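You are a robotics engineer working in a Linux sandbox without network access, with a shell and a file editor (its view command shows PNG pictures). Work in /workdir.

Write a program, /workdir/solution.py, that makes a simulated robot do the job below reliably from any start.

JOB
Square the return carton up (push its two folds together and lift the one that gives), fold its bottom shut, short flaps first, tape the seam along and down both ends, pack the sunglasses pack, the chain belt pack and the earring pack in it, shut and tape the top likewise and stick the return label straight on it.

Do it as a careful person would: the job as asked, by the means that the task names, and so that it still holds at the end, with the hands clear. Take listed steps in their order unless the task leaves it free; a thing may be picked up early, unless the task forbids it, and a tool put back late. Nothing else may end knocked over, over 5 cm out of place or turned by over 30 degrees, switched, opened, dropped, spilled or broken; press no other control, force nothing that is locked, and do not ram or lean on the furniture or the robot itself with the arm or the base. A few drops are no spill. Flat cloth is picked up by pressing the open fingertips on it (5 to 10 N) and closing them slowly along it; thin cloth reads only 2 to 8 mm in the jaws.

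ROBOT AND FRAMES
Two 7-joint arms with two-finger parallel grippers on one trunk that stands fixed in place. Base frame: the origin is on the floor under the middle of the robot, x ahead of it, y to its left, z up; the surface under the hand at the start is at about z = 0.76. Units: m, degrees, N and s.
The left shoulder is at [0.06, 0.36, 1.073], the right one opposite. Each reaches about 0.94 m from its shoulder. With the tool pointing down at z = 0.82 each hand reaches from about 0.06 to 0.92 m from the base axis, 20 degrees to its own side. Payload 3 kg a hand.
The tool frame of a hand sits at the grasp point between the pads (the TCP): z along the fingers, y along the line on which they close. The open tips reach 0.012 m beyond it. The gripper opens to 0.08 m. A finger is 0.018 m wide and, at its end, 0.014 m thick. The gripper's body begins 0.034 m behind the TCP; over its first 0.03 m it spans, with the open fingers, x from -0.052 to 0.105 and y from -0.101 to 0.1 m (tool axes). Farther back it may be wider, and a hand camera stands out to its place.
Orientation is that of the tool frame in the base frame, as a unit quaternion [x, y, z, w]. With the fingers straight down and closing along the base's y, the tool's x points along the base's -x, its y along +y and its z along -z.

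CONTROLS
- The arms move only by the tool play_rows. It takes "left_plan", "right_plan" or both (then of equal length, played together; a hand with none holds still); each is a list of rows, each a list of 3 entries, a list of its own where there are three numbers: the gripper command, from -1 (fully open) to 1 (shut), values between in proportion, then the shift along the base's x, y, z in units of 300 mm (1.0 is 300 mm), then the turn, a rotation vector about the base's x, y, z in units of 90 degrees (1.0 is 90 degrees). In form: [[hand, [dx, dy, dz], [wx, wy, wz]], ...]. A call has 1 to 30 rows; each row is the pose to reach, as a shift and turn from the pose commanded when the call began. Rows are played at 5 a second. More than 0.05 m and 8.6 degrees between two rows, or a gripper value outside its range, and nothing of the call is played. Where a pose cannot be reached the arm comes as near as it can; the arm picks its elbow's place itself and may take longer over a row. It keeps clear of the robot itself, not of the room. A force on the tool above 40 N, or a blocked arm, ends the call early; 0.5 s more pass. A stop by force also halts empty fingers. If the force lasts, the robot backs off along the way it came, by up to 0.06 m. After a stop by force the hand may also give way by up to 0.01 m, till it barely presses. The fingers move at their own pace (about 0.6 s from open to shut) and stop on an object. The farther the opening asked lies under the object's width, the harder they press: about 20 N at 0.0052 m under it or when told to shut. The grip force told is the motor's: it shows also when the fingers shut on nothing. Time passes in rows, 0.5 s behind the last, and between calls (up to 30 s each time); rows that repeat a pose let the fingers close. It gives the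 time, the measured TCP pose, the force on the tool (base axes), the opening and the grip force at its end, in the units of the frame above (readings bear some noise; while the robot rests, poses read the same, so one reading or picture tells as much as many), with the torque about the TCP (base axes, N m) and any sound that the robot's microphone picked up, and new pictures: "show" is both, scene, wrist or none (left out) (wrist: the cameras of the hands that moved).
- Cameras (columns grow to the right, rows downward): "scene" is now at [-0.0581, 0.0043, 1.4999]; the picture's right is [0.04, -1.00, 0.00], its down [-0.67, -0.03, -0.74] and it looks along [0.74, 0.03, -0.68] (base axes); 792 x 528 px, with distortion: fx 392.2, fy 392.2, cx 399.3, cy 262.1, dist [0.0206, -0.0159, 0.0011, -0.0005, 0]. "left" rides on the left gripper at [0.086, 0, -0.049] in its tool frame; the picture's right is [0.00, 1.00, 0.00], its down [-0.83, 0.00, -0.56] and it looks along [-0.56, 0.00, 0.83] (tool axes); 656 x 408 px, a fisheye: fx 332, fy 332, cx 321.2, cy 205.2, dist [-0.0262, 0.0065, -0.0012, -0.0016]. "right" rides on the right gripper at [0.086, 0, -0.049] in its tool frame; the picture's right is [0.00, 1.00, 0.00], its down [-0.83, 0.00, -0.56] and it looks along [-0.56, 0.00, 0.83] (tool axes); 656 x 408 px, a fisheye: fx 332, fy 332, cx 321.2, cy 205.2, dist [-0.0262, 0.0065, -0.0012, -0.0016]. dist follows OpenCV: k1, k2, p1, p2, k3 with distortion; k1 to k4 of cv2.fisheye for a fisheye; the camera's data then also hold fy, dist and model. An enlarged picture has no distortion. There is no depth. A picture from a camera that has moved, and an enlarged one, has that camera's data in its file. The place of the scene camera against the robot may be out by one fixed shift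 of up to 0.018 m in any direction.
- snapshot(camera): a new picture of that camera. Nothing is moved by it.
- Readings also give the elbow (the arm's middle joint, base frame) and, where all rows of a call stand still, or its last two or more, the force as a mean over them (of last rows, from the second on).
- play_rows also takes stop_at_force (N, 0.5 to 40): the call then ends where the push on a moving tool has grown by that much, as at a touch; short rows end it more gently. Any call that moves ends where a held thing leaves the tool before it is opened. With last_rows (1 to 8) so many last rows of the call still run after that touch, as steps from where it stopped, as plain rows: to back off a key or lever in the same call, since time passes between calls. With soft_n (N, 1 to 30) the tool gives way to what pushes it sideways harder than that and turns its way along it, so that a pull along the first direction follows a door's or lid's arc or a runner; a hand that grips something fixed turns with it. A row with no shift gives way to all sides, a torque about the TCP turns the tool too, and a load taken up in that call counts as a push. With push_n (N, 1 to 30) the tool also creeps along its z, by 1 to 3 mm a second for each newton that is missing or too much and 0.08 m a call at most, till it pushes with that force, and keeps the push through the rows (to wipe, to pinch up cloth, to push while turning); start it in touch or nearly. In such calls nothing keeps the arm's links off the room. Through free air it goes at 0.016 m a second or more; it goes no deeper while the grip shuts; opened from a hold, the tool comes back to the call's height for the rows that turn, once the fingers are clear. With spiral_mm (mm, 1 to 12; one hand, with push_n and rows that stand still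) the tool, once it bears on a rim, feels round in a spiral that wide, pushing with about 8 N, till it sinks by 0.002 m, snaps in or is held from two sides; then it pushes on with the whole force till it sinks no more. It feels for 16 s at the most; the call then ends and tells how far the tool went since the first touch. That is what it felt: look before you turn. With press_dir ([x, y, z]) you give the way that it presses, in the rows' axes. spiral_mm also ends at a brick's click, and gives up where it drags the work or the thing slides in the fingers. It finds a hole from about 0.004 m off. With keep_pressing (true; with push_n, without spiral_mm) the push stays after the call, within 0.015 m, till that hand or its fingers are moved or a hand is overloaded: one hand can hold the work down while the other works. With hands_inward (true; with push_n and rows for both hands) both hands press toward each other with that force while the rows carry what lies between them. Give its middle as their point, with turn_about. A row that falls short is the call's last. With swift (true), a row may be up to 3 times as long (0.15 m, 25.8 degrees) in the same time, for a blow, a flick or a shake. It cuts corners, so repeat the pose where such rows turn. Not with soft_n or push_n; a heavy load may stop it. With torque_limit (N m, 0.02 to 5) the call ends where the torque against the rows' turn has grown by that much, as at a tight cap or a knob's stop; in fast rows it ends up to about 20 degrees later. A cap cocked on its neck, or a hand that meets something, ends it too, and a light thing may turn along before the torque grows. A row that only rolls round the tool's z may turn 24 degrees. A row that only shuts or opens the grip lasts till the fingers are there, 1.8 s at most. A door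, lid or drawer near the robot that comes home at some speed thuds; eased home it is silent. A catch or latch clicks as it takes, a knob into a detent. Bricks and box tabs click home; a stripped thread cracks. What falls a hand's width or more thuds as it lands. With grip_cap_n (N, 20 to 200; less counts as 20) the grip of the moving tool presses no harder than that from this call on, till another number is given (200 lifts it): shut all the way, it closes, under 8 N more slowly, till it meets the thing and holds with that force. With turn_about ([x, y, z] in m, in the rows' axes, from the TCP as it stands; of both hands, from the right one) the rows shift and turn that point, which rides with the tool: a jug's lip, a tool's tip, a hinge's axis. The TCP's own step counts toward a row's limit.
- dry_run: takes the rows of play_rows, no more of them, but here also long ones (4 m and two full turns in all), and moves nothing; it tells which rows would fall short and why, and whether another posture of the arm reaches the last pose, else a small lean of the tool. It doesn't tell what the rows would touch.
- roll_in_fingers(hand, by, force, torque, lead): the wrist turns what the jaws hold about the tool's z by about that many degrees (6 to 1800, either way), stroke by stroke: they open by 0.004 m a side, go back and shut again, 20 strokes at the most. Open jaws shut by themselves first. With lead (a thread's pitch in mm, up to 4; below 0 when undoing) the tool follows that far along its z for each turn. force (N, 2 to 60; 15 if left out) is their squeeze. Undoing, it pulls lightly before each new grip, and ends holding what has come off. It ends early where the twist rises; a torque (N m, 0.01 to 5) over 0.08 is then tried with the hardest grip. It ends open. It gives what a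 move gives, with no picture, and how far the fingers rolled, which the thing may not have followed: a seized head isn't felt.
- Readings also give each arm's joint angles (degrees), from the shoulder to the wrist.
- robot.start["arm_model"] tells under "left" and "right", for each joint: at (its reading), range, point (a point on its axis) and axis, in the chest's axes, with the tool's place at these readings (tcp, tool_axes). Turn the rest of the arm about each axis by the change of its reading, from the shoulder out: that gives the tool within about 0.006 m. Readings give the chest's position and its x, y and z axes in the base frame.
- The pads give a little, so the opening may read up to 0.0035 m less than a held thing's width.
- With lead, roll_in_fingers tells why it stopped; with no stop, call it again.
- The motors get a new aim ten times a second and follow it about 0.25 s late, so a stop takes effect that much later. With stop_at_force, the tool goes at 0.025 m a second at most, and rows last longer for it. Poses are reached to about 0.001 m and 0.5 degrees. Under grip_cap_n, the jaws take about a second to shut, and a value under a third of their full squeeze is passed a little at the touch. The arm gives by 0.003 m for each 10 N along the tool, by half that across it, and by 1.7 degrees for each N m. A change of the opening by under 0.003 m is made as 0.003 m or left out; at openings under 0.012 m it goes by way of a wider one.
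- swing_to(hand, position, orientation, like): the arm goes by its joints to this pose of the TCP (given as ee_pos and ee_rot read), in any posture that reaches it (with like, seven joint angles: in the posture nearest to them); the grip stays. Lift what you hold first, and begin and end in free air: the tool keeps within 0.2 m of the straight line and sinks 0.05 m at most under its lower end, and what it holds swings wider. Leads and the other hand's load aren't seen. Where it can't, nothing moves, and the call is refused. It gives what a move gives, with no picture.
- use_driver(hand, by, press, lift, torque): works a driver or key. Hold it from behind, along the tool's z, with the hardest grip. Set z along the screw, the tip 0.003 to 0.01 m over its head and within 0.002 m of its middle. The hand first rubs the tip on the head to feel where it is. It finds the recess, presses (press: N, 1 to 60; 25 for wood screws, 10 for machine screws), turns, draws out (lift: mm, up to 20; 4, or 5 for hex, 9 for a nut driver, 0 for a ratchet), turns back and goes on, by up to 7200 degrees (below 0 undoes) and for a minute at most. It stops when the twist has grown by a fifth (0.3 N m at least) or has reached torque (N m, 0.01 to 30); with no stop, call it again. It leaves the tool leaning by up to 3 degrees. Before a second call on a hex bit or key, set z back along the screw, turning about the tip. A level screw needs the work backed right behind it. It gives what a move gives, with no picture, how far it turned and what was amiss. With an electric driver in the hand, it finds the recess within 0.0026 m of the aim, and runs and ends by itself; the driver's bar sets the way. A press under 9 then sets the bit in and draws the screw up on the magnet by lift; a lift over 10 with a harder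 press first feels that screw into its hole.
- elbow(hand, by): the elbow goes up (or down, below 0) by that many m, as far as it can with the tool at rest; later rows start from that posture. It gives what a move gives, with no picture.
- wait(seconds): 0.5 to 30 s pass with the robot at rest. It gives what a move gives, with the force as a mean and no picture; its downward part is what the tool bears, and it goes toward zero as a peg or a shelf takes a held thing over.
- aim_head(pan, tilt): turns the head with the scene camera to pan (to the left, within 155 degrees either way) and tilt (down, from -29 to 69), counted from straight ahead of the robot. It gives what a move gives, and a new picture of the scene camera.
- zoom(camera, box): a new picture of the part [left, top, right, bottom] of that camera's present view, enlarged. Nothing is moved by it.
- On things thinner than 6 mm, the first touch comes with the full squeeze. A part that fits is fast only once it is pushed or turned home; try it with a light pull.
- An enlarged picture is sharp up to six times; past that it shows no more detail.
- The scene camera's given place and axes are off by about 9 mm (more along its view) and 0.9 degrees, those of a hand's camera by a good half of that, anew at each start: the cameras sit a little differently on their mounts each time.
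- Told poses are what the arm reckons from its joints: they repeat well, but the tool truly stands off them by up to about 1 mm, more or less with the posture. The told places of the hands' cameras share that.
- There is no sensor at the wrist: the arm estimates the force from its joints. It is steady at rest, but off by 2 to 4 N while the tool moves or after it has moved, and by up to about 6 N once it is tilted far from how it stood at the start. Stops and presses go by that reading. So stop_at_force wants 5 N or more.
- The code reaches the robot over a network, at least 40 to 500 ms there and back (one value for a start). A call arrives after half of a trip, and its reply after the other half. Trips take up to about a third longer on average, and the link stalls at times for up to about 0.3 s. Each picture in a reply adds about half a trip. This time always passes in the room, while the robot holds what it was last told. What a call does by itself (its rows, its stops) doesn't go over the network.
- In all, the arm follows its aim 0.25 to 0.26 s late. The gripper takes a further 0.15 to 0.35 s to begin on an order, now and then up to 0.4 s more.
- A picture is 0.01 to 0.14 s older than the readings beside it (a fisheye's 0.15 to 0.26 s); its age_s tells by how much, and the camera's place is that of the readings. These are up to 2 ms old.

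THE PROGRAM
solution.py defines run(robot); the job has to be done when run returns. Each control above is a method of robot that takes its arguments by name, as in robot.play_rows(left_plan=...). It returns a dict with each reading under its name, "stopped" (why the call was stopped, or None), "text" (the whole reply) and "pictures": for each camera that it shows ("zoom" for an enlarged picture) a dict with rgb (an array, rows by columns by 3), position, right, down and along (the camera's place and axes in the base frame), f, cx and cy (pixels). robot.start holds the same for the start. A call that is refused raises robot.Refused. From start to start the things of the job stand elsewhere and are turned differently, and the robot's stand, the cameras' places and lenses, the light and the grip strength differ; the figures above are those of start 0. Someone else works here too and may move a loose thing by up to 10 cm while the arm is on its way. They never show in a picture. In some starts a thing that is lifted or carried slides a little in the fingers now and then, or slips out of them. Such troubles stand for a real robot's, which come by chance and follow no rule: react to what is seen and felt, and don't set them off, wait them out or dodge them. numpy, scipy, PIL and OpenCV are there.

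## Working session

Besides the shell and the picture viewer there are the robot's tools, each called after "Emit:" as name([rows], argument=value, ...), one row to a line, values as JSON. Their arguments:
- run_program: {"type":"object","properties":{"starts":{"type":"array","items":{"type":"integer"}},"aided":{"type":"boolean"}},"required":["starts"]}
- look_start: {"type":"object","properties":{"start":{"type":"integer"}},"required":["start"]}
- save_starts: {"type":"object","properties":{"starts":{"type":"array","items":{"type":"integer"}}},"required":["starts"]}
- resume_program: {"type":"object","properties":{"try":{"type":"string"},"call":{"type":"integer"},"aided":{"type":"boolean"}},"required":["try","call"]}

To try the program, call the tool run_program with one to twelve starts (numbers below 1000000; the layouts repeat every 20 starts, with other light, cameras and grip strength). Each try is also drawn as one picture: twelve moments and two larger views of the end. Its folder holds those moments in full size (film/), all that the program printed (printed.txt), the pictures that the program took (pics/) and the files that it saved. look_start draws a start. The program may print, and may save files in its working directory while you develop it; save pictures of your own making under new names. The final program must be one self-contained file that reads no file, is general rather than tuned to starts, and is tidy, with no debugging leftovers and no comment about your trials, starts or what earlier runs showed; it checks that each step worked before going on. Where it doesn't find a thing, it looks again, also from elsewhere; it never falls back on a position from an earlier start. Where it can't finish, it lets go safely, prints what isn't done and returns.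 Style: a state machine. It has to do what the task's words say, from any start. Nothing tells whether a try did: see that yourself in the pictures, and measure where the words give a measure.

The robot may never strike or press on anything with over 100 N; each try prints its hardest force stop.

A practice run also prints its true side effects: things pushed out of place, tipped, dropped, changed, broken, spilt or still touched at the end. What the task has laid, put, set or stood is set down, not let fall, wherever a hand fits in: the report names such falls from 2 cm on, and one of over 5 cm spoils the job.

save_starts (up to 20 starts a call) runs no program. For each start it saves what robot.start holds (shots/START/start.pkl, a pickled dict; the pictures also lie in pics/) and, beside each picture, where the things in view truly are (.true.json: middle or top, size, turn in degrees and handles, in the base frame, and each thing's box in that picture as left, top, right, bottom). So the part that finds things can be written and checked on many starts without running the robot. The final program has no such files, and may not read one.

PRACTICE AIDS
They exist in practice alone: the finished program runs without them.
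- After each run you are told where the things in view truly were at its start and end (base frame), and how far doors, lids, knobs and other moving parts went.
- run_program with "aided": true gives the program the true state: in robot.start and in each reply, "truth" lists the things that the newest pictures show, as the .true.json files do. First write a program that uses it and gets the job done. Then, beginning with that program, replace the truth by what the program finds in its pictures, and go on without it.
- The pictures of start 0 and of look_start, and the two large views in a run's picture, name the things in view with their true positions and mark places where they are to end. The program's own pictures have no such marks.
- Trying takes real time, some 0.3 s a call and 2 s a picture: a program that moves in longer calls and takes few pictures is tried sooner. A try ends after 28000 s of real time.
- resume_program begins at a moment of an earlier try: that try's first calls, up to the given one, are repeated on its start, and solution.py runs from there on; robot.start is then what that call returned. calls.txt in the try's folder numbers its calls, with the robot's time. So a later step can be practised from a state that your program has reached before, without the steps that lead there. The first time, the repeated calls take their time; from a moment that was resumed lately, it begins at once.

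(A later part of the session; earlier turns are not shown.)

```bash
cd /workdir; cat src/a_geom.py src/b_chain.py src/c_arms.py
```

```text
import collections
import contextlib
import copy
import functools
import itertools
import math

import cv2
import numpy as np
from scipy.spatial.transform import Rotation as Rot

X, Y, Z = np.eye(3)
SIDES = ("left", "right")
TABLE = 0.76
PATIENCE = 10


def sin(degrees):
    return math.sin(math.radians(degrees))


def cos(degrees):
    return math.cos(math.radians(degrees))


def unit(v):
    return np.asarray(v, float) / np.linalg.norm(v)


def heading(degrees):
    return np.array([cos(degrees), sin(degrees), 0.0])


def azimuth(v):
    return math.degrees(math.atan2(v[1], v[0]))


def wrap(degrees, period=360.0):
    return (degrees + period / 2) % period - period / 2


def turn(axis, degrees):
    return Rot.from_rotvec(unit(axis) * math.radians(degrees)).as_matrix()


def axes(z, x):
    """The rotation whose z axis is z and whose x axis lies as near to x as it can."""
    z = unit(z)
    x = unit(np.asarray(x, float) - z * np.dot(x, z))
    return np.stack([x, np.cross(z, x), z], 1)


class Trouble(Exception):
    """A step did not work out."""


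class Pose:
    """A place and an orientation; for a hand also the opening of its jaws (None: as they are)."""

    def __init__(self, p, R=None, jaws=None):
        self.p = np.array(p, float)
        self.R = np.eye(3) if R is None else np.array(R, float)
        self.jaws = jaws

    def __mul__(self, other):
        if isinstance(other, Pose):
            return Pose(self.p + self.R @ other.p, self.R @ other.R, other.jaws)
        return self.p + np.asarray(other, float) @ self.R.T

    def inv(self):
        return Pose(-self.R.T @ self.p, self.R.T)

    def shifted(self, d):
        return Pose(self.p + np.asarray(d, float), self.R, self.jaws)

    def back(self, length):
        return self.shifted(-length * self.R[:, 2])

    def turned(self, axis, degrees, about=None):
        T = turn(axis, degrees)
        centre = self.p if about is None else np.asarray(about, float)
        return Pose(centre + T @ (self.p - centre), T @ self.R, self.jaws)

    def reversed(self):
        return self.turned(self.R[:, 2], 180)

    def opened(self, jaws):
        return Pose(self.p, self.R, jaws)

    def gap(self, other):
        return (float(np.linalg.norm(other.p - self.p)),
                math.degrees(Rot.from_matrix(other.R @ self.R.T).magnitude()))

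    def near(self, other, length, angle):
        return bool(np.all(np.array(self.gap(other)) < (length, angle)))

    def toward(self, other, s):
        w = Rot.from_matrix(other.R @ self.R.T).as_rotvec()
        jaws = other.jaws if None in (self.jaws, other.jaws) else self.jaws + s * (other.jaws - self.jaws)
        return Pose(self.p + s * (other.p - self.p), Rot.from_rotvec(s * w).as_matrix() @ self.R, jaws)

    @property
    def yaw(self):
        return azimuth(self.R[:, 0])


def placed(x, y, yaw, z=TABLE):
    return Pose([x, y, z], turn(Z, yaw))


def grounded(pose):
    return placed(*pose.p[:2], pose.yaw)


def matrix(pose):
    return np.vstack([np.c_[pose.R, pose.p], [0, 0, 0, 1]])


def block(low, high, pose=Pose(0 * Z)):
    """The matrix that takes the cube from -1 to 1 onto a block with these corners in the pose's frame."""
    low, high = np.minimum(low, high), np.maximum(low, high)
    return matrix(pose) @ matrix(Pose((low + high) / 2, np.diag((high - low) / 2)))


def tip(point, z, x, jaws=None):
    """The tool pose that has the ends of the fingers at the point."""
    return Pose(point, axes(z, x), jaws).back(0.012)


def refine(poses, step, spin):
    """The same way, with poses put in between so that none is too far from the one before."""
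    way = [poses[0]]
    for goal in poses[1:]:
        start = way[-1]
        length, angle = start.gap(goal)
        n = max(1, math.ceil(max(length / step, angle / spin) - 1e-6))
        way += [start.toward(goal, (k + 1) / n) for k in range(n)]
    return way


def distance(points, obstacles):
    """From points to the nearest obstacle: a pose under its middle, and its half length, half width and height."""
    found = []
    for pose, size in obstacles:
        local = pose.inv() * points
        outside = np.concatenate([np.abs(local[..., :2]), local[..., 2:]], -1) - size
        found.append(np.linalg.norm(np.maximum(outside, 0), axis=-1) + np.minimum(outside.max(-1), 0))
    return np.min(found, 0)


class Chain:
    """Kinematics of one arm, for many postures at once."""

    HAND = np.array([[0, 0, -0.21], [0, 0, -0.14], [0, 0.07, -0.07], [0, -0.07, -0.07], [0, 0, -0.07], [0.096, 0, -0.069],
                     [0, 0.02, -0.01], [0, -0.02, -0.01]])
    RADII = np.array([70, 70, 65, 65, 65, 60, 55, 50, 55, 50, 48, 40, 40, 45, 25, 20, 20]) / 1000

    def __init__(self, model, chest):
        self.q0 = np.radians(model["at"])
        self.limits = np.radians(model["range"])
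        self.points = np.array(model["point"]) + chest
        self.axes = np.array([unit(a) for a in model["axis"]])
        self.tcp = np.array(model["tcp"]) + chest
        self.tool = Rot.from_matrix(np.array(model["tool_axes"]).T).as_matrix()
        self.skews = [np.cross(np.eye(3), a) for a in self.axes]
        self.shoulder = self.points[0]

    def forward(self, q):
        R, t = np.tile(np.eye(3), (len(q), 1, 1)), np.zeros((len(q), 3))
        points, ways = [], []
        for i, K in enumerate(self.skews):
            points.append(R @ self.points[i] + t)
            ways.append(R @ self.axes[i])
            d = (q[:, i] - self.q0[i])[:, None, None]
            R = R @ (np.eye(3) + np.sin(d) * K + (1 - np.cos(d)) * (K @ K))
            t = points[-1] - R @ self.points[i]
        return R @ self.tcp + t, R @ self.tool, np.stack(points, 1), np.stack(ways, 1)

    def pose(self, posture):
        p, R = self.forward(posture[None])[:2]
        return Pose(p[0], R[0])

    def solve(self, q, pose, rounds):
        """The postures nearest to q that reach the pose, and by how much each misses it."""
        middle, half = self.limits.mean(1), np.ptp(self.limits, axis=1) / 2
        for left in range(rounds, -1, -1):
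            p, R, points, ways = self.forward(q)
            e = np.c_[pose.p - p, 0.3 * Rot.from_matrix(pose.R @ R.transpose(0, 2, 1)).as_rotvec()]
            if not left:
                return q, np.linalg.norm(e, axis=1)
            Jt = np.concatenate([np.cross(ways, p[:, None] - points), 0.3 * ways], 2)
            J = Jt.transpose(0, 2, 1)
            ease = -0.05 * ((q - middle) / half) ** 9 * (left > 2)
            e = e - (J @ ease[..., None])[..., 0]
            dq = ease + (Jt @ np.linalg.solve(J @ Jt + 1e-4 * np.eye(6), e[..., None]))[..., 0]
            dq *= np.minimum(1, 0.35 / (np.abs(dq).max(1, keepdims=True) + 1e-9))
            q = np.clip(q + dq, *self.limits.T)

    def balls(self, q):
        """Centres of the balls that stand for the arm: base, shoulder, upper arm, elbow, forearm, wrist, hand."""
        p, R, at, ways = self.forward(q)
        forearm = ways[:, 4] * np.sign(self.axes[4] @ (self.points[4] - self.points[3]))
        arm = [at[:, 0] - 0.14 * Z, at[:, 0], (at[:, 0] + at[:, 2]) / 2, at[:, 2], at[:, 3],
               at[:, 4] - 0.28 * forearm, at[:, 4] - 0.15 * forearm, at[:, 4] + 0.05 * ways[:, 5], at[:, 4]]
        return np.concatenate([np.stack(arm, 1), p[:, None] + self.HAND @ R.transpose(0, 2, 1)], 1)

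    def room(self, a, b, these=slice(None), those=slice(None)):
        d = np.linalg.norm(a[..., these, None, :] - b[..., None, those, :], axis=-1)
        return (d - self.RADII[these, None] - self.RADII[those]).min((-1, -2))

    def comfort(self, q):
        """How far postures are from joint limits, singularities, the arm itself and the table, in degrees."""
        balls, degrees = self.balls(q), np.degrees(q)
        trunk = np.linalg.norm(balls[:, 4:, :2] - [-0.05, 0], axis=2) - self.RADII[4:] - 0.13
        return np.stack([np.degrees(np.minimum(q - self.limits[:, 0], self.limits[:, 1] - q)).min(1),
                         degrees[:, 5] - 8, degrees[:, 3] - 32,
                         500 * self.room(balls, balls, slice(7, None), slice(0, 3)),
                         1000 * (balls[:, 3:10, 2] - self.RADII[3:10] - TABLE - 0.05).min(1), 500 * trunk.min(1)], 1)

    def seeds(self, pose):
        aim = math.radians(azimuth(pose.back(0.2).p - self.shoulder))
        shoulders = [(0, 0.2, 0), (0, -0.5, 0)] + [(s * a, b, -s * a) for s in (1, -1)
                                                   for a, b in ((0.8, 0.5), (1.2, 1.0), (1.0, -0.7))]
        return np.array([[aim + a, b, c, 2.1, e, 1.2, g] for a, b, c in shoulders
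                         for e in (-1.6, 0, 1.6) for g in (-2.8, -0.8, 1.2)])

    def follow(self, q, poses):
        """Leads postures along a way; gives those that get through, as (way, posture, joint), and their comfort."""
        track, worst = [], np.full((len(q), 6), 60.0)
        for k, pose in enumerate(refine(poses, 0.12, 25)):
            q, miss = self.solve(q, pose, 4 if k else 22)
            good = miss < 0.004
            q, worst, track = q[good], worst[good], [t[good] for t in track]
            if not len(q):
                break
            track.append(q)
            worst = np.minimum(worst, self.comfort(q))
        return np.array(track), worst


class Arms:
    """Moves the hands: along given ways by rows, and from one way to the next by planned swings."""

    PARKED = np.radians([-10, -25, 0, 115, 0, 90, 0])
    WORTH = (-190, 10, 30, 60), (-590, 11, 33, 36)

    def __init__(self, robot):
        self.robot, self.last = robot, robot.start
        chest = np.array(robot.start["chest position"])
        self.chains = {h: Chain(robot.start["arm_model"][h], chest) for h in SIDES}
        self.aim = {h: self.pose(h).opened(min(0.08, self.opening(h))) for h in SIDES}
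        self.load = {h: np.zeros((0, 3)) for h in SIDES}
        self.obstacles = {}

    def pose(self, h):
        return Pose(self.last[h + "_ee_pos"], Rot.from_quat(self.last[h + "_ee_rot"]).as_matrix())

    def joints(self, h):
        return np.radians(self.last[h + "_joint angles"])

    def opening(self, h):
        return self.last[h + "_opening"]

    def holds(self, h):
        return self.last[h + "_gripper_force"] > 3 and self.opening(h) > 0.00015

    def call(self, control, **arguments):
        self.last = {**self.last, "stopped": None, **getattr(self.robot, control)(**arguments)}
        if self.last["stopped"]:
            self.settle(*SIDES)
        return self.last

    def settle(self, *hands):
        for h in hands:
            self.aim[h] = self.pose(h).opened(self.aim[h].jaws)

    def move(self, left=None, right=None, step=0.045, spin=8.0, hold=0, feel=False, **options):
        """Leads one hand or both through poses. With feel, a stop is told (False) and is no trouble."""
        ways = {h: w if isinstance(w, list) else [w] for h, w in zip(SIDES, (left, right)) if w is not None}
        rows = {h: [self.aim[h]] for h in ways}
        for leg in range(max(map(len, ways.values()))):
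            goals = {h: w[min(leg, len(w) - 1)] for h, w in ways.items()}
            count = max(len(refine([rows[h][-1], goals[h]], step, spin)) - 1 for h in ways)
            for h, goal in goals.items():
                start = rows[h][-1]
                goal = goal.opened(start.jaws) if goal.jaws is None else goal
                rows[h] += [start.toward(goal, (k + 1) / count) for k in range(count)]
        rows = {h: r[1:] + r[-1:] * hold for h, r in rows.items()}
        total = len(next(iter(rows.values())))
        calls = math.ceil(total / 30)
        for c in range(calls):
            part = {h: r[c * total // calls:(c + 1) * total // calls] for h, r in rows.items()}
            self.call("play_rows", **{h + "_plan": [self.row(h, q) for q in r] for h, r in part.items()}, **options)
            self.aim.update({h: r[-1] for h, r in part.items()})
            short = [h for h in ways if not self.aim[h].near(self.pose(h), 0.018, 6)]
            if self.last["stopped"] or short:
                self.settle(*ways)
                if feel and self.last["stopped"]:
                    return False
                raise Trouble(self.last["stopped"] or f"the {short[0]} hand fell short")
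        return True

    def row(self, h, q):
        w = Rot.from_matrix(q.R @ self.aim[h].R.T).as_rotvec() / (math.pi / 2)
        return [float(np.clip(1 - q.jaws / 0.04, -1, 1)), ((q.p - self.aim[h].p) / 0.3).tolist(), w.tolist()]

    def grip(self, hold=0, **jaws):
        self.move(**{h: self.aim[h].opened(j) for h, j in jaws.items()}, hold=hold)

    def postures(self, h, ways):
        """The best few ways to do one of the given ways: (comfort, index of the way, postures along it)."""
        chain, found = self.chains[h], []
        for index, way in enumerate(ways):
            track, worst = chain.follow(np.r_[[self.joints(h)], chain.seeds(way[0])], way)
            if len(worst):
                ease = worst.min(1)
                if "flaps" in self.obstacles:
                    links = chain.balls(track.reshape(-1, 7))[:, 4:10].reshape(len(track), -1, 6, 3)
                    ease = np.minimum(ease, 10 + 1000 * (distance(links, [self.obstacles["flaps"]]) - chain.RADII[4:10]).min((0, 2)))
                rank = np.interp(ease, *self.WORTH) - 1.5 * np.abs(track[0] - self.joints(h)).sum(1)
                found += [(rank[k], ease[k], index, track[:, k]) for k in np.argsort(-rank)[:8]]
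        return sorted(found, key=lambda f: -f[0])[:12]

    def plan(self, **ways):
        """Postures for one hand or both, each given a list of ways to choose from; gives their comfort too."""
        chain, options = self.chains["left"], {}
        for h in SIDES:
            found = self.postures(h, ways[h]) if h in ways else [(99, 99, None, self.joints(h)[None])]
            options[h] = [(*f, self.chains[h].balls(f[3][np.linspace(0, len(f[3]) - 1, 8).round().astype(int)]))
                          for f in found]
        best = (-math.inf, -math.inf, None)
        for left, right in itertools.product(*options.values()):
            room = 500 * chain.room(left[4], right[4], slice(2, None), slice(2, None)).min() - 5
            rank = min(left[0], right[0], np.interp(room, *self.WORTH)) + 0.05 * (left[0] + right[0])
            if rank > best[0]:
                choice = {h: (f[2], f[3][0]) for h, f in zip(SIDES, (left, right)) if h in ways}
                best = (rank, min(left[1], right[1], room), choice)
        return best[1:]

    def bring(self, **ways):
        """Takes the hands to where their ways begin, and tells for each which of its ways it is to go."""
        _, choice = self.plan(**ways)
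        if choice is None:
            raise Trouble("a pose is out of reach")
        chosen = {h: ways[h][index] for h, (index, _) in choice.items()}
        jaws = {h: w[0].jaws for h, w in chosen.items() if w[0].jaws not in (None, self.aim[h].jaws)}
        self.go(**{h: posture for h, (_, posture) in choice.items()})
        self.move(**{h: w[0] for h, w in chosen.items()}, hold=2 if jaws else 0)
        return chosen

    def park(self, *hands):
        self.go(**{h: self.PARKED for h in hands})

    def go(self, **postures):
        """Swings the arms to these postures, first the one whose way is free."""
        while postures:
            routes = {h: self.route(h, q) for h, q in postures.items()}
            free = {h: routes[h][0] + min(0, self.apart(h, q[None])[0] - 0.05) for h, q in postures.items()}
            h = max(free, key=free.get)
            other = SIDES[h == "left"]
            if free[h] < -0.015 and other in postures and np.abs(self.joints(other) - self.PARKED).max() > 0.1:
                h, routes[other] = other, self.route(other, self.PARKED)
            else:
                del postures[h]
            for q in routes[h][1]:
                self.swing(h, q)

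    def apart(self, h, q):
        """The room between one arm in these postures and the other as it stands."""
        chain, other = self.chains[h], SIDES[h == "left"]
        return chain.room(chain.balls(q), self.chains[other].balls(self.joints(other)[None]), slice(2, None))

    def clearance(self, h, q):
        chain = self.chains[h]
        balls = chain.balls(q)
        room = np.minimum(self.apart(h, q) - 0.04, chain.comfort(q)[:, [3, 5]].min(1) / 500 + 0.03)
        p, R = chain.forward(q)[:2]
        balls = np.concatenate([balls, p[:, None] + self.load[h] @ R.transpose(0, 2, 1)], 1)
        radii = np.r_[chain.RADII, [0.025] * len(self.load[h])]
        return np.minimum(room, (distance(balls[:, 3:], self.obstacles.values()) - radii[3:]).min(1))

    def route(self, h, posture):
        """Postures to swing through so that nothing is touched, and by how much that is missed (0: not at all)."""
        chain, start = self.chains[h], self.joints(h)

        def raised(q, lift):
            pose = chain.pose(q)
            inward = unit((chain.shoulder - pose.p) * (X + Y)) * lift * 0.4
            outward = np.linalg.norm((chain.shoulder - pose.p)[:2]) < 0.5
            return [chain.solve(q[None], pose.shifted(Z * lift + (0 if outward else inward)), 10)[0][0]] if lift else []

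        def miss(stops):
            q = np.concatenate([np.linspace(a, b, 12) for a, b in zip([start, *stops], [*stops, posture])])
            room, places = self.clearance(h, q), chain.forward(q)[0]
            ends = [room[k] + 0.15 * np.linalg.norm(places - places[k], axis=1) for k in (0, -1)]
            lack = np.minimum(0.0, room - np.minimum(0.04, np.minimum(*ends)) + 0.008)
            return lack.min() + lack.mean()

        def bridged(lift):
            a, b = (raised(q, lift)[0] for q in (start, posture))
            ends = chain.pose(a).p, chain.pose(b).p
            between = [chain.solve(q[None], Pose(p, chain.pose(q).R), 8)[0][0]
                       for q, p in zip(np.linspace(a, b, 4)[1:3], np.linspace(*ends, 4)[1:3])]
            return [a, *between, b]

        lifts = (0, 0), (0, 0.1), (0.1, 0), (0.1, 0.1), (0.2, 0.2), (0.3, 0.3)
        stops = max([*([*raised(start, first), *raised(posture, last)] for first, last in lifts), bridged(0.1), bridged(0.2)],
                    key=lambda s: miss(s) - 0.001 * len(s))
        best, chance = miss(stops), np.random.default_rng(0)
        if best < -0.004:
            stops = np.array(max(bridged(0.1), bridged(0.2), key=miss))
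            best = miss(stops)
            for size in np.tile([0.08, 0.2, 0.4], 150):
                step = chance.normal(0, size, (4, 7)) * (chance.random((4, 1)) < 0.5) * (chance.random(7) < 0.5)
                trial = np.clip(stops + step, *(chain.limits + [0.1, -0.1]).T)
                if miss(trial) > best + 0.0005:
                    best, stops = miss(trial), trial
                if best > -0.002:
                    break
        return best, [*stops, posture]

    def swing(self, h, posture, splits=2):
        chain, start = self.chains[h], self.joints(h)
        p, R = chain.forward(np.linspace(start, posture, 9))[:2]
        if np.abs(posture - start).max() < 0.02:
            return
        bent = np.linalg.norm(p - np.linspace(p[0], p[-1], 9), axis=1).max() > 0.17
        if not splits or not (bent or p[:, 2].min() < min(p[0, 2], p[-1, 2]) - 0.04):
            try:
                self.call("swing_to", hand=h, position=p[-1].tolist(), like=np.degrees(posture).tolist(),
                          orientation=Rot.from_matrix(R[-1]).as_quat().tolist())
            except self.robot.Refused:
                if not splits:
                    if self.apart(h, np.linspace(start, posture, 9)).min() < 0.02:
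                        raise Trouble("the arms are in each other's way") from None
                    self.move(**{h: [Pose(*pose) for pose in zip(p[2::2], R[2::2])]}, step=0.03)
                    return
            else:
                self.settle(h)
                if self.last["stopped"]:
                    raise Trouble(self.last["stopped"])
                return
        self.swing(h, (start + posture) / 2, splits - 1)
        self.swing(h, posture, splits - 1)
```

```bash
cd /workdir; cat src/d_ways.py
```

```text
# The carton's frame: origin on the table under its middle, x along the seam to the left, y toward the robot.
LENGTH, WIDTH, WALL, CARD, FLAP, SLOT = 0.22, 0.16, 0.101, 0.0035, 0.0815, 0.0022
OUTS = X, -X, Y, -Y
RIM = {"bottom": 0.182, "top": 0.103}
SHUT, TAPING_YAW = 88, 112
FINGER, PAD, REACH = 0.00875, 0.014, 0.775
HAND_HULL = np.array([*itertools.product((-0.019, 0.019), np.linspace(-0.102, 0.102, 11), (-0.034, -0.075, -0.115)),
                      *itertools.product((-FINGER, FINGER), (-0.055, 0.055), (0.012, -0.015)),
                      *itertools.product((-0.052, 0.11), (-0.015, 0.015), (-0.05, -0.08))])
FLAT_HULL = np.array([[x, y, 0.005] for x in np.linspace(-0.19, 0.19, 9) for y in np.linspace(-0.131, 0.131, 7)])
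PACKS = {"sunglasses": (0.15, 0.055, 0.04), "chain belt": (0.095, 0.056, 0.036), "earring": (0.075, 0.052, 0.028)}
LABEL, FEEDER = (0.114, 0.076), 0.075

# The tape gun's frame: x from the handle to the roller, z up as it lies.
GUN_HEIGHT, GUN_TAIL, HANDLE_Y = 0.029, -0.132, -0.0175
ROLL, ROLLER, ROLLER_RADIUS = np.array([0.0363, 0.0095, 0]), np.array([0.14, -0.051, 0]), 0.0125
GUN_GRIP = Pose([-0.047, HANDLE_Y, -0.002], axes([sin(28), 0, -cos(28)], X))
GUN_BLOCKS = (((0.031, 0.008), (0.053, 0.053, 0.058)), ((-0.09, HANDLE_Y), (0.065, 0.012, 0.046)),
              ((0.11, -0.035), (0.04, 0.03, 0.058)))
GUN_RESTS = (Pose(Z * GUN_HEIGHT), Pose(Z * 0.026, turn(X, 180)),
             Pose(Z * 0.0495, turn(Y, -21.6) @ turn(X, -90)), Pose(Z * 0.045, turn(Y, -6.6) @ turn(X, 90)))


class Flap:
    """One of the four upper flaps. Its angle counts from upright, and grows as it is folded in."""

    def __init__(self, out, rim):
        self.out, self.along = np.asarray(out, float), np.cross(Z, out)
        self.long = abs(out[1]) > 0.5
        self.span = LENGTH if self.long else WIDTH
        self.hinge = self.out * ((WIDTH if self.long else LENGTH) + CARD) / 2 + Z * (rim - CARD * (not self.long))

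    def radial(self, angle):
        return Z * cos(angle) - self.out * sin(angle)

    def normal(self, angle):
        return self.out * cos(angle) + Z * sin(angle)

    def at(self, angle, radius, depth=CARD / 2):
        return self.hinge + radius * self.radial(angle) + depth * self.normal(angle)

    def leaf(self, angle):
        corner = np.array([CARD / 2, self.span / 2 - SLOT, 0])
        return block(-corner, corner + Z * FLAP, Pose(self.hinge, axes(self.radial(angle), self.normal(angle))))


def touch(point, normal, z, x, jaws):
    """The hand with the foremost edge or corner of its finger ends on a point of a face."""
    R = axes(z, x)
    lead = np.sign(np.round(-np.asarray(normal) @ R, 3))
    return tip(point - R @ (lead * [FINGER, jaws / 2 + PAD, 0]), z, x, jaws)


def leaning(out, lean):
    return -out * sin(lean) - Z * cos(lean)


def both_rolls(way):
    return [way, [pose.reversed() for pose in way]]


def diamond(opening):
    """The length of the diagonal between the folds, and its angles with the short and the long wall."""
    length = math.sqrt(LENGTH ** 2 + WIDTH ** 2 + 2 * LENGTH * WIDTH * cos(opening))
    long = math.degrees(math.asin(WIDTH * sin(opening) / length))
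    return length, opening - long, long


def on_fold(side, opening, tilt, jaws, squeeze):
    """A hand on its fold of the opening carton. Frame: x from the left fold to the right one, z to the upper walls."""
    length, *angles = diamond(opening)
    upper, lower = angles if side == "left" else angles[::-1]
    z, y = np.array([sin(tilt), -cos(tilt)]), np.array([cos(tilt), sin(tilt)])
    up, down = np.array([-sin(upper), cos(upper)]), np.array([-sin(lower), -cos(lower)])
    if tilt >= 90 - lower:
        outer = np.linalg.solve([down, up], [CARD, CARD - jaws * (up @ y)])
    else:
        past = CARD * down + 0.002 * z
        outer = np.linalg.solve([y, up], [CARD * (down @ y), CARD - jaws * (up @ y)])
        outer = past if tilt < 45 or (outer - past) @ z < 0 else outer
    a, b = outer + y * jaws / 2
    s = 1 if side == "left" else -1
    return tip([s * (a + squeeze - length / 2), 0, b], [s * z[0], 0, z[1]], -Y, jaws)


def pitched(pose, degrees):
    """The hand tilted about its closing line, on the corner of its fingers that then leads."""
    corner = math.copysign(FINGER, degrees)
    return pose.turned(pose.R[:, 1], -degrees, pose * [corner, 0, 0.012]).shifted(-pose.R[:, 0] * corner * bool(degrees))


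def squaring_way(side, flat, stand, pitch=0):
    """From the folds of the flat carton up into the air, and round so that its bottom flaps point up."""
    s = 1 if side == "left" else -1
    tilt, height = (12, 0.0035) if side == "left" else (16, 0.009)
    across = s * X * cos(tilt) + Z * sin(tilt)
    beside = flat * tip(Z * height - s * X * 0.202 + 0.04 * across, leaning(-s * X, tilt), -Y, 0.08)
    pushed = beside.shifted(s * flat.R[:, 0] * 0.018)
    way = [beside.shifted(Z * 0.09), beside.shifted(Z * 0.02), beside, pushed, pushed.shifted(Z * 0.025 * (s < 0))]
    for opening, tilts, jaws, height, nose, roll, squeeze, share in (
            (20, (20, 22), 0.08, 0.04, 5, 0, 0.003, 0), (30, (28, 26), 0.06, 0.06, 3, 0, 0.002, 0),
            (45, (38, 32), 0.04, 0.1, 0, 0, 0.002, 0.1), (60, (50, 42), 0.025, 0.14, 0, 0, 0.001, 0.4),
            (62, (70, 60), 0.025, 0.18, 0, 0, 0.001, 0.8), (66, (90, 90), 0.025, 0.23, 0, 0, 0.001, 1),
            (68, (90, 90), 0.025, 0.23, 0, 45, 0.001, 1), (70, (90, 90), 0.025, 0.22, 0, 90, 0.001, 1)):
        frame = flat.toward(stand, share) * Pose(Z * height, turn(Y, -nose) @ turn(X, -roll))
        way.append(frame * on_fold(side, opening, tilts[s < 0], jaws, squeeze))
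    return [pitched(pose, pitch) for pose in way[:-3]] + way[-3:]


def standing_fold(side, stand, opening, height):
    return stand * Pose(Z * height, turn(X, -90)) * on_fold(side, opening, 90, 0.025, 0.001)


def prefold_way(flap, start, camera):
    """Shut fingers bend a short flap far in, so that it stays low, and leave."""
    def on(angle):
        tilt = max(42, 8 - angle)
        radius = 0.044 + PAD * (1 if angle + tilt < 90 else -1)
        return touch(flap.at(angle, radius) + 0.025 * camera, flap.normal(angle), leaning(flap.out, tilt), camera, 0)

    near = on(start).shifted(flap.out * 0.035)
    out = on(65).shifted(Z * 0.02)
    return [near.shifted(flap.out * 0.03 + Z * 0.05), near, *map(on, np.linspace(start, 127, 14)), on(110), on(90),
            on(75), out, out.back(0.09)]


def spread_way(flap, most, lean, camera):
    """Open fingers reach in behind an upright flap and bend it outward."""
    def on(angle):
        return touch(flap.at(angle, 0.06, -CARD / 2), -flap.normal(angle), leaning(flap.out, lean), camera * flap.out, 0.06)

    inside = on(0).shifted(-flap.out * (0.012 + 0.022 * sin(lean)))
    arc = [on(a) for a in np.linspace(-max(lean, 10), -most, 7)]
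    return [inside.shifted(Z * 0.07 + flap.out * 0.05), inside.shifted(Z * 0.05), inside, *arc, *arc[-2:1:-1], arc[2].shifted(Z * 0.09)]


def holder(rim, side, angle, lift=0.0):
    """Open fingers on the ends of both short flaps, close by one long flap."""
    point = Flap(X, rim).at(angle, FLAP - 0.002)
    return tip(side * 0.05 + Z * (point[2] + lift), -Z, side, min(0.08, 2 * point[0] + 0.007))


def pinch(flap, end, angle, jaws, inset=0.018):
    """The hand at one end of a long flap, with the flap between its pads."""
    radial = flap.radial(angle)
    return Pose(flap.at(angle, 0.069, 0) + end * (LENGTH / 2 - inset),
                axes(-end * cos(10) - radial * sin(10), radial), jaws)


def straddle(rim, angle, lift=0.0, lean=52):
    """The left fingers on both long flaps, near the left end."""
    point = Flap(Y, rim).at(angle, 0.068)
    return touch(X * 0.07 + Z * (point[2] + lift), Z, leaning(X, lean), -X, min(0.08, 2 * point[1]))


def end_grip(out, roll, pitch, height, gap, jaws):
    """The finger ends on an end wall, rolled about a level axle at this height. They grip up to a pitch of 15 degrees."""
    point = out * (LENGTH / 2 + CARD + gap) + Z * math.copysign(FINGER, pitch)
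    return Pose(Z * height, turn(X, roll)) * touch(point, out, leaning(out, 90 - pitch), -Z, jaws)


def taping(top, x, up, lean):
    """The tape gun with its roller's axle at x, up over the carton's top, and its handle leaning to the left."""
    return Pose(X * x + Z * (top + up), axes(Y, leaning(X, lean))) * Pose(-ROLLER)


def laying_out(roll):
    """The gun hangs by its tail; its roller trails on the table till it lies right side up, and it is pushed home."""
    stations = [(0.09, 0.33, 10), (0.09, 0.266, 45), (-0.06, 0.249, 40)]
    stations += [(0.032 - 0.284 * cos(a) + 0.029 * sin(a), 0.284 * sin(a) + 0.029 * (cos(a) - 1), 10 + a / 2) for a in range(55, -1, -11)]
    return [Pose([x, HANDLE_Y, up], axes(leaning(-X, lean), roll * X)) for x, up, lean in (*stations, (GUN_TAIL, 0, 10))]


def toppling(gun):
    """Shut fingers push the gun that stands on its edge over, so that it lies right side up."""
    over = tip(gun * ROLL + Z * 0.033, -Z, -heading(gun.yaw), 0)
    return [over.shifted(gun.R[:, 2] * side + Z * up) for side, up in ((0.052, 0.12), (0.052, 0), (-0.02, 0), (0, 0.12))]


class Loose:
    """Where a thing on the table is gripped (best first) and where it is pressed on to slide it. Frame: on the table under it."""

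    def __init__(self, grips, outline, top, size, turns):
        self.grips, self.outline, self.top, self.size, self.turns = grips, np.array(outline), top, size, turns

    @classmethod
    def pack(cls, size):
        grips = [Pose(Z * (size[2] - 0.003), turn(X, tilt) @ axes(leaning(-roll * X, 15), roll * X), 0.08)
                 for tilt in (0, 8, -8) for roll in (1, -1)]
        outline = [[x * size[0], y * size[1], 0.02] for x in np.linspace(-0.5, 0.5, 7) for y in (-0.5, 0.5)]
        return cls(grips, outline, 0 * Z, size, range(-45, 46, 15))

    @classmethod
    def gun(cls, up):
        grips = [Pose([GUN_TAIL, up * HANDLE_Y, GUN_HEIGHT], axes(leaning(-roll * X, lean), roll * X), 0.05)
                 for lean in (10, 35) for roll in (1, -1)]
        outline = [ROLL + 0.055 * heading(a) for a in range(0, 360, 30)] + [ROLLER + 0.012 * X, [-0.152, HANDLE_Y, 0]]
        return cls(grips, np.array(outline) * [1, up, 1] + Z * 0.02, ROLL * [1, up, 1], (0.08, 0.08, 0.0545), [0])

    def pressed(self, yaw, lean):
        """The finger ends on its top, as far apart as they fit on it."""
        length, width, height = self.size
        spread = min((length - 0.026) / (abs(sin(yaw)) + 1e-6), (width - 0.022) / (abs(cos(yaw)) + 1e-6), 0.08)
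        return touch(self.top + Z * (height - 0.0045), Z, leaning(heading(yaw), lean), heading(yaw), spread - PAD)


def viewpoint(target, out, height):
    """The open hand whose camera looks at the target from so far out and above it."""
    R = axes(-out - Z * height, out) @ axes([-0.56, 0, 0.83], [0.83, 0, 0.56]).T
    return Pose(target + out + Z * height - R @ [0.086, 0, -0.049], R, 0.08)


def laying(hand, slot, camera):
    """The hand above the open carton and in it, at its left end (slot 1), its right end or its middle."""
    tilt = 25 * slot if slot else -10 * (hand == "left")
    put = Pose([0.06 * slot, 0, 0.056 if slot else 0.046], turn(Y, -tilt) @ axes(leaning(-camera * Y, 15), camera * Y))
    return [put.shifted(Z * 0.2), put]


def on_tab(x, up, camera, jaws=0.0):
    """The hand on the label's free end (frame: the flat label, x from that end to the other), one finger above it."""
    return tip(X * x + Z * up, leaning(-X, 40), camera * Y, jaws)


def peeling(camera):
    """Round the end that stands over the feeder, and up till the label is off."""
    return [on_tab(-0.08, 0.07, camera, 0.04), on_tab(-0.06, -0.002, camera, 0.04), on_tab(-0.032, -0.002, camera, 0.04),
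            on_tab(-0.032, 0.016, camera, 0.04), on_tab(-0.02, 0.046, camera), on_tab(-0.004, 0.076, camera), on_tab(0, 0.16, camera)]


def sticking(camera):
    """The label comes down on its far end and is rolled flat from there."""
    return [on_tab(x, up, camera) for x, up in ((-0.001, 0.13), (-0.001, 0.085), (-0.001, 0.074), (-0.023, 0.043), (-0.032, 0.018))]


def smoothing():
    """The backs of the finger ends, leaning so far that they slide, hold the label's far end and then rub it down."""
    stations = ((0.13, 0.06, 0.022), (0.047, 0.02, 0.022), (0.047, -0.003, 0.022), (-0.05, -0.003, 0.022), (-0.05, 0.004, 0.046),
                (-0.05, -0.003, 0.046), (0.05, -0.003, 0.046), (0.05, 0.004, 0), (0.05, -0.003, 0), (-0.05, -0.003, 0), (-0.04, 0.06, 0))
    return [touch(X * x + Z * up, Z, leaning(X, 52), -X, jaws) for x, up, jaws in stations]
```

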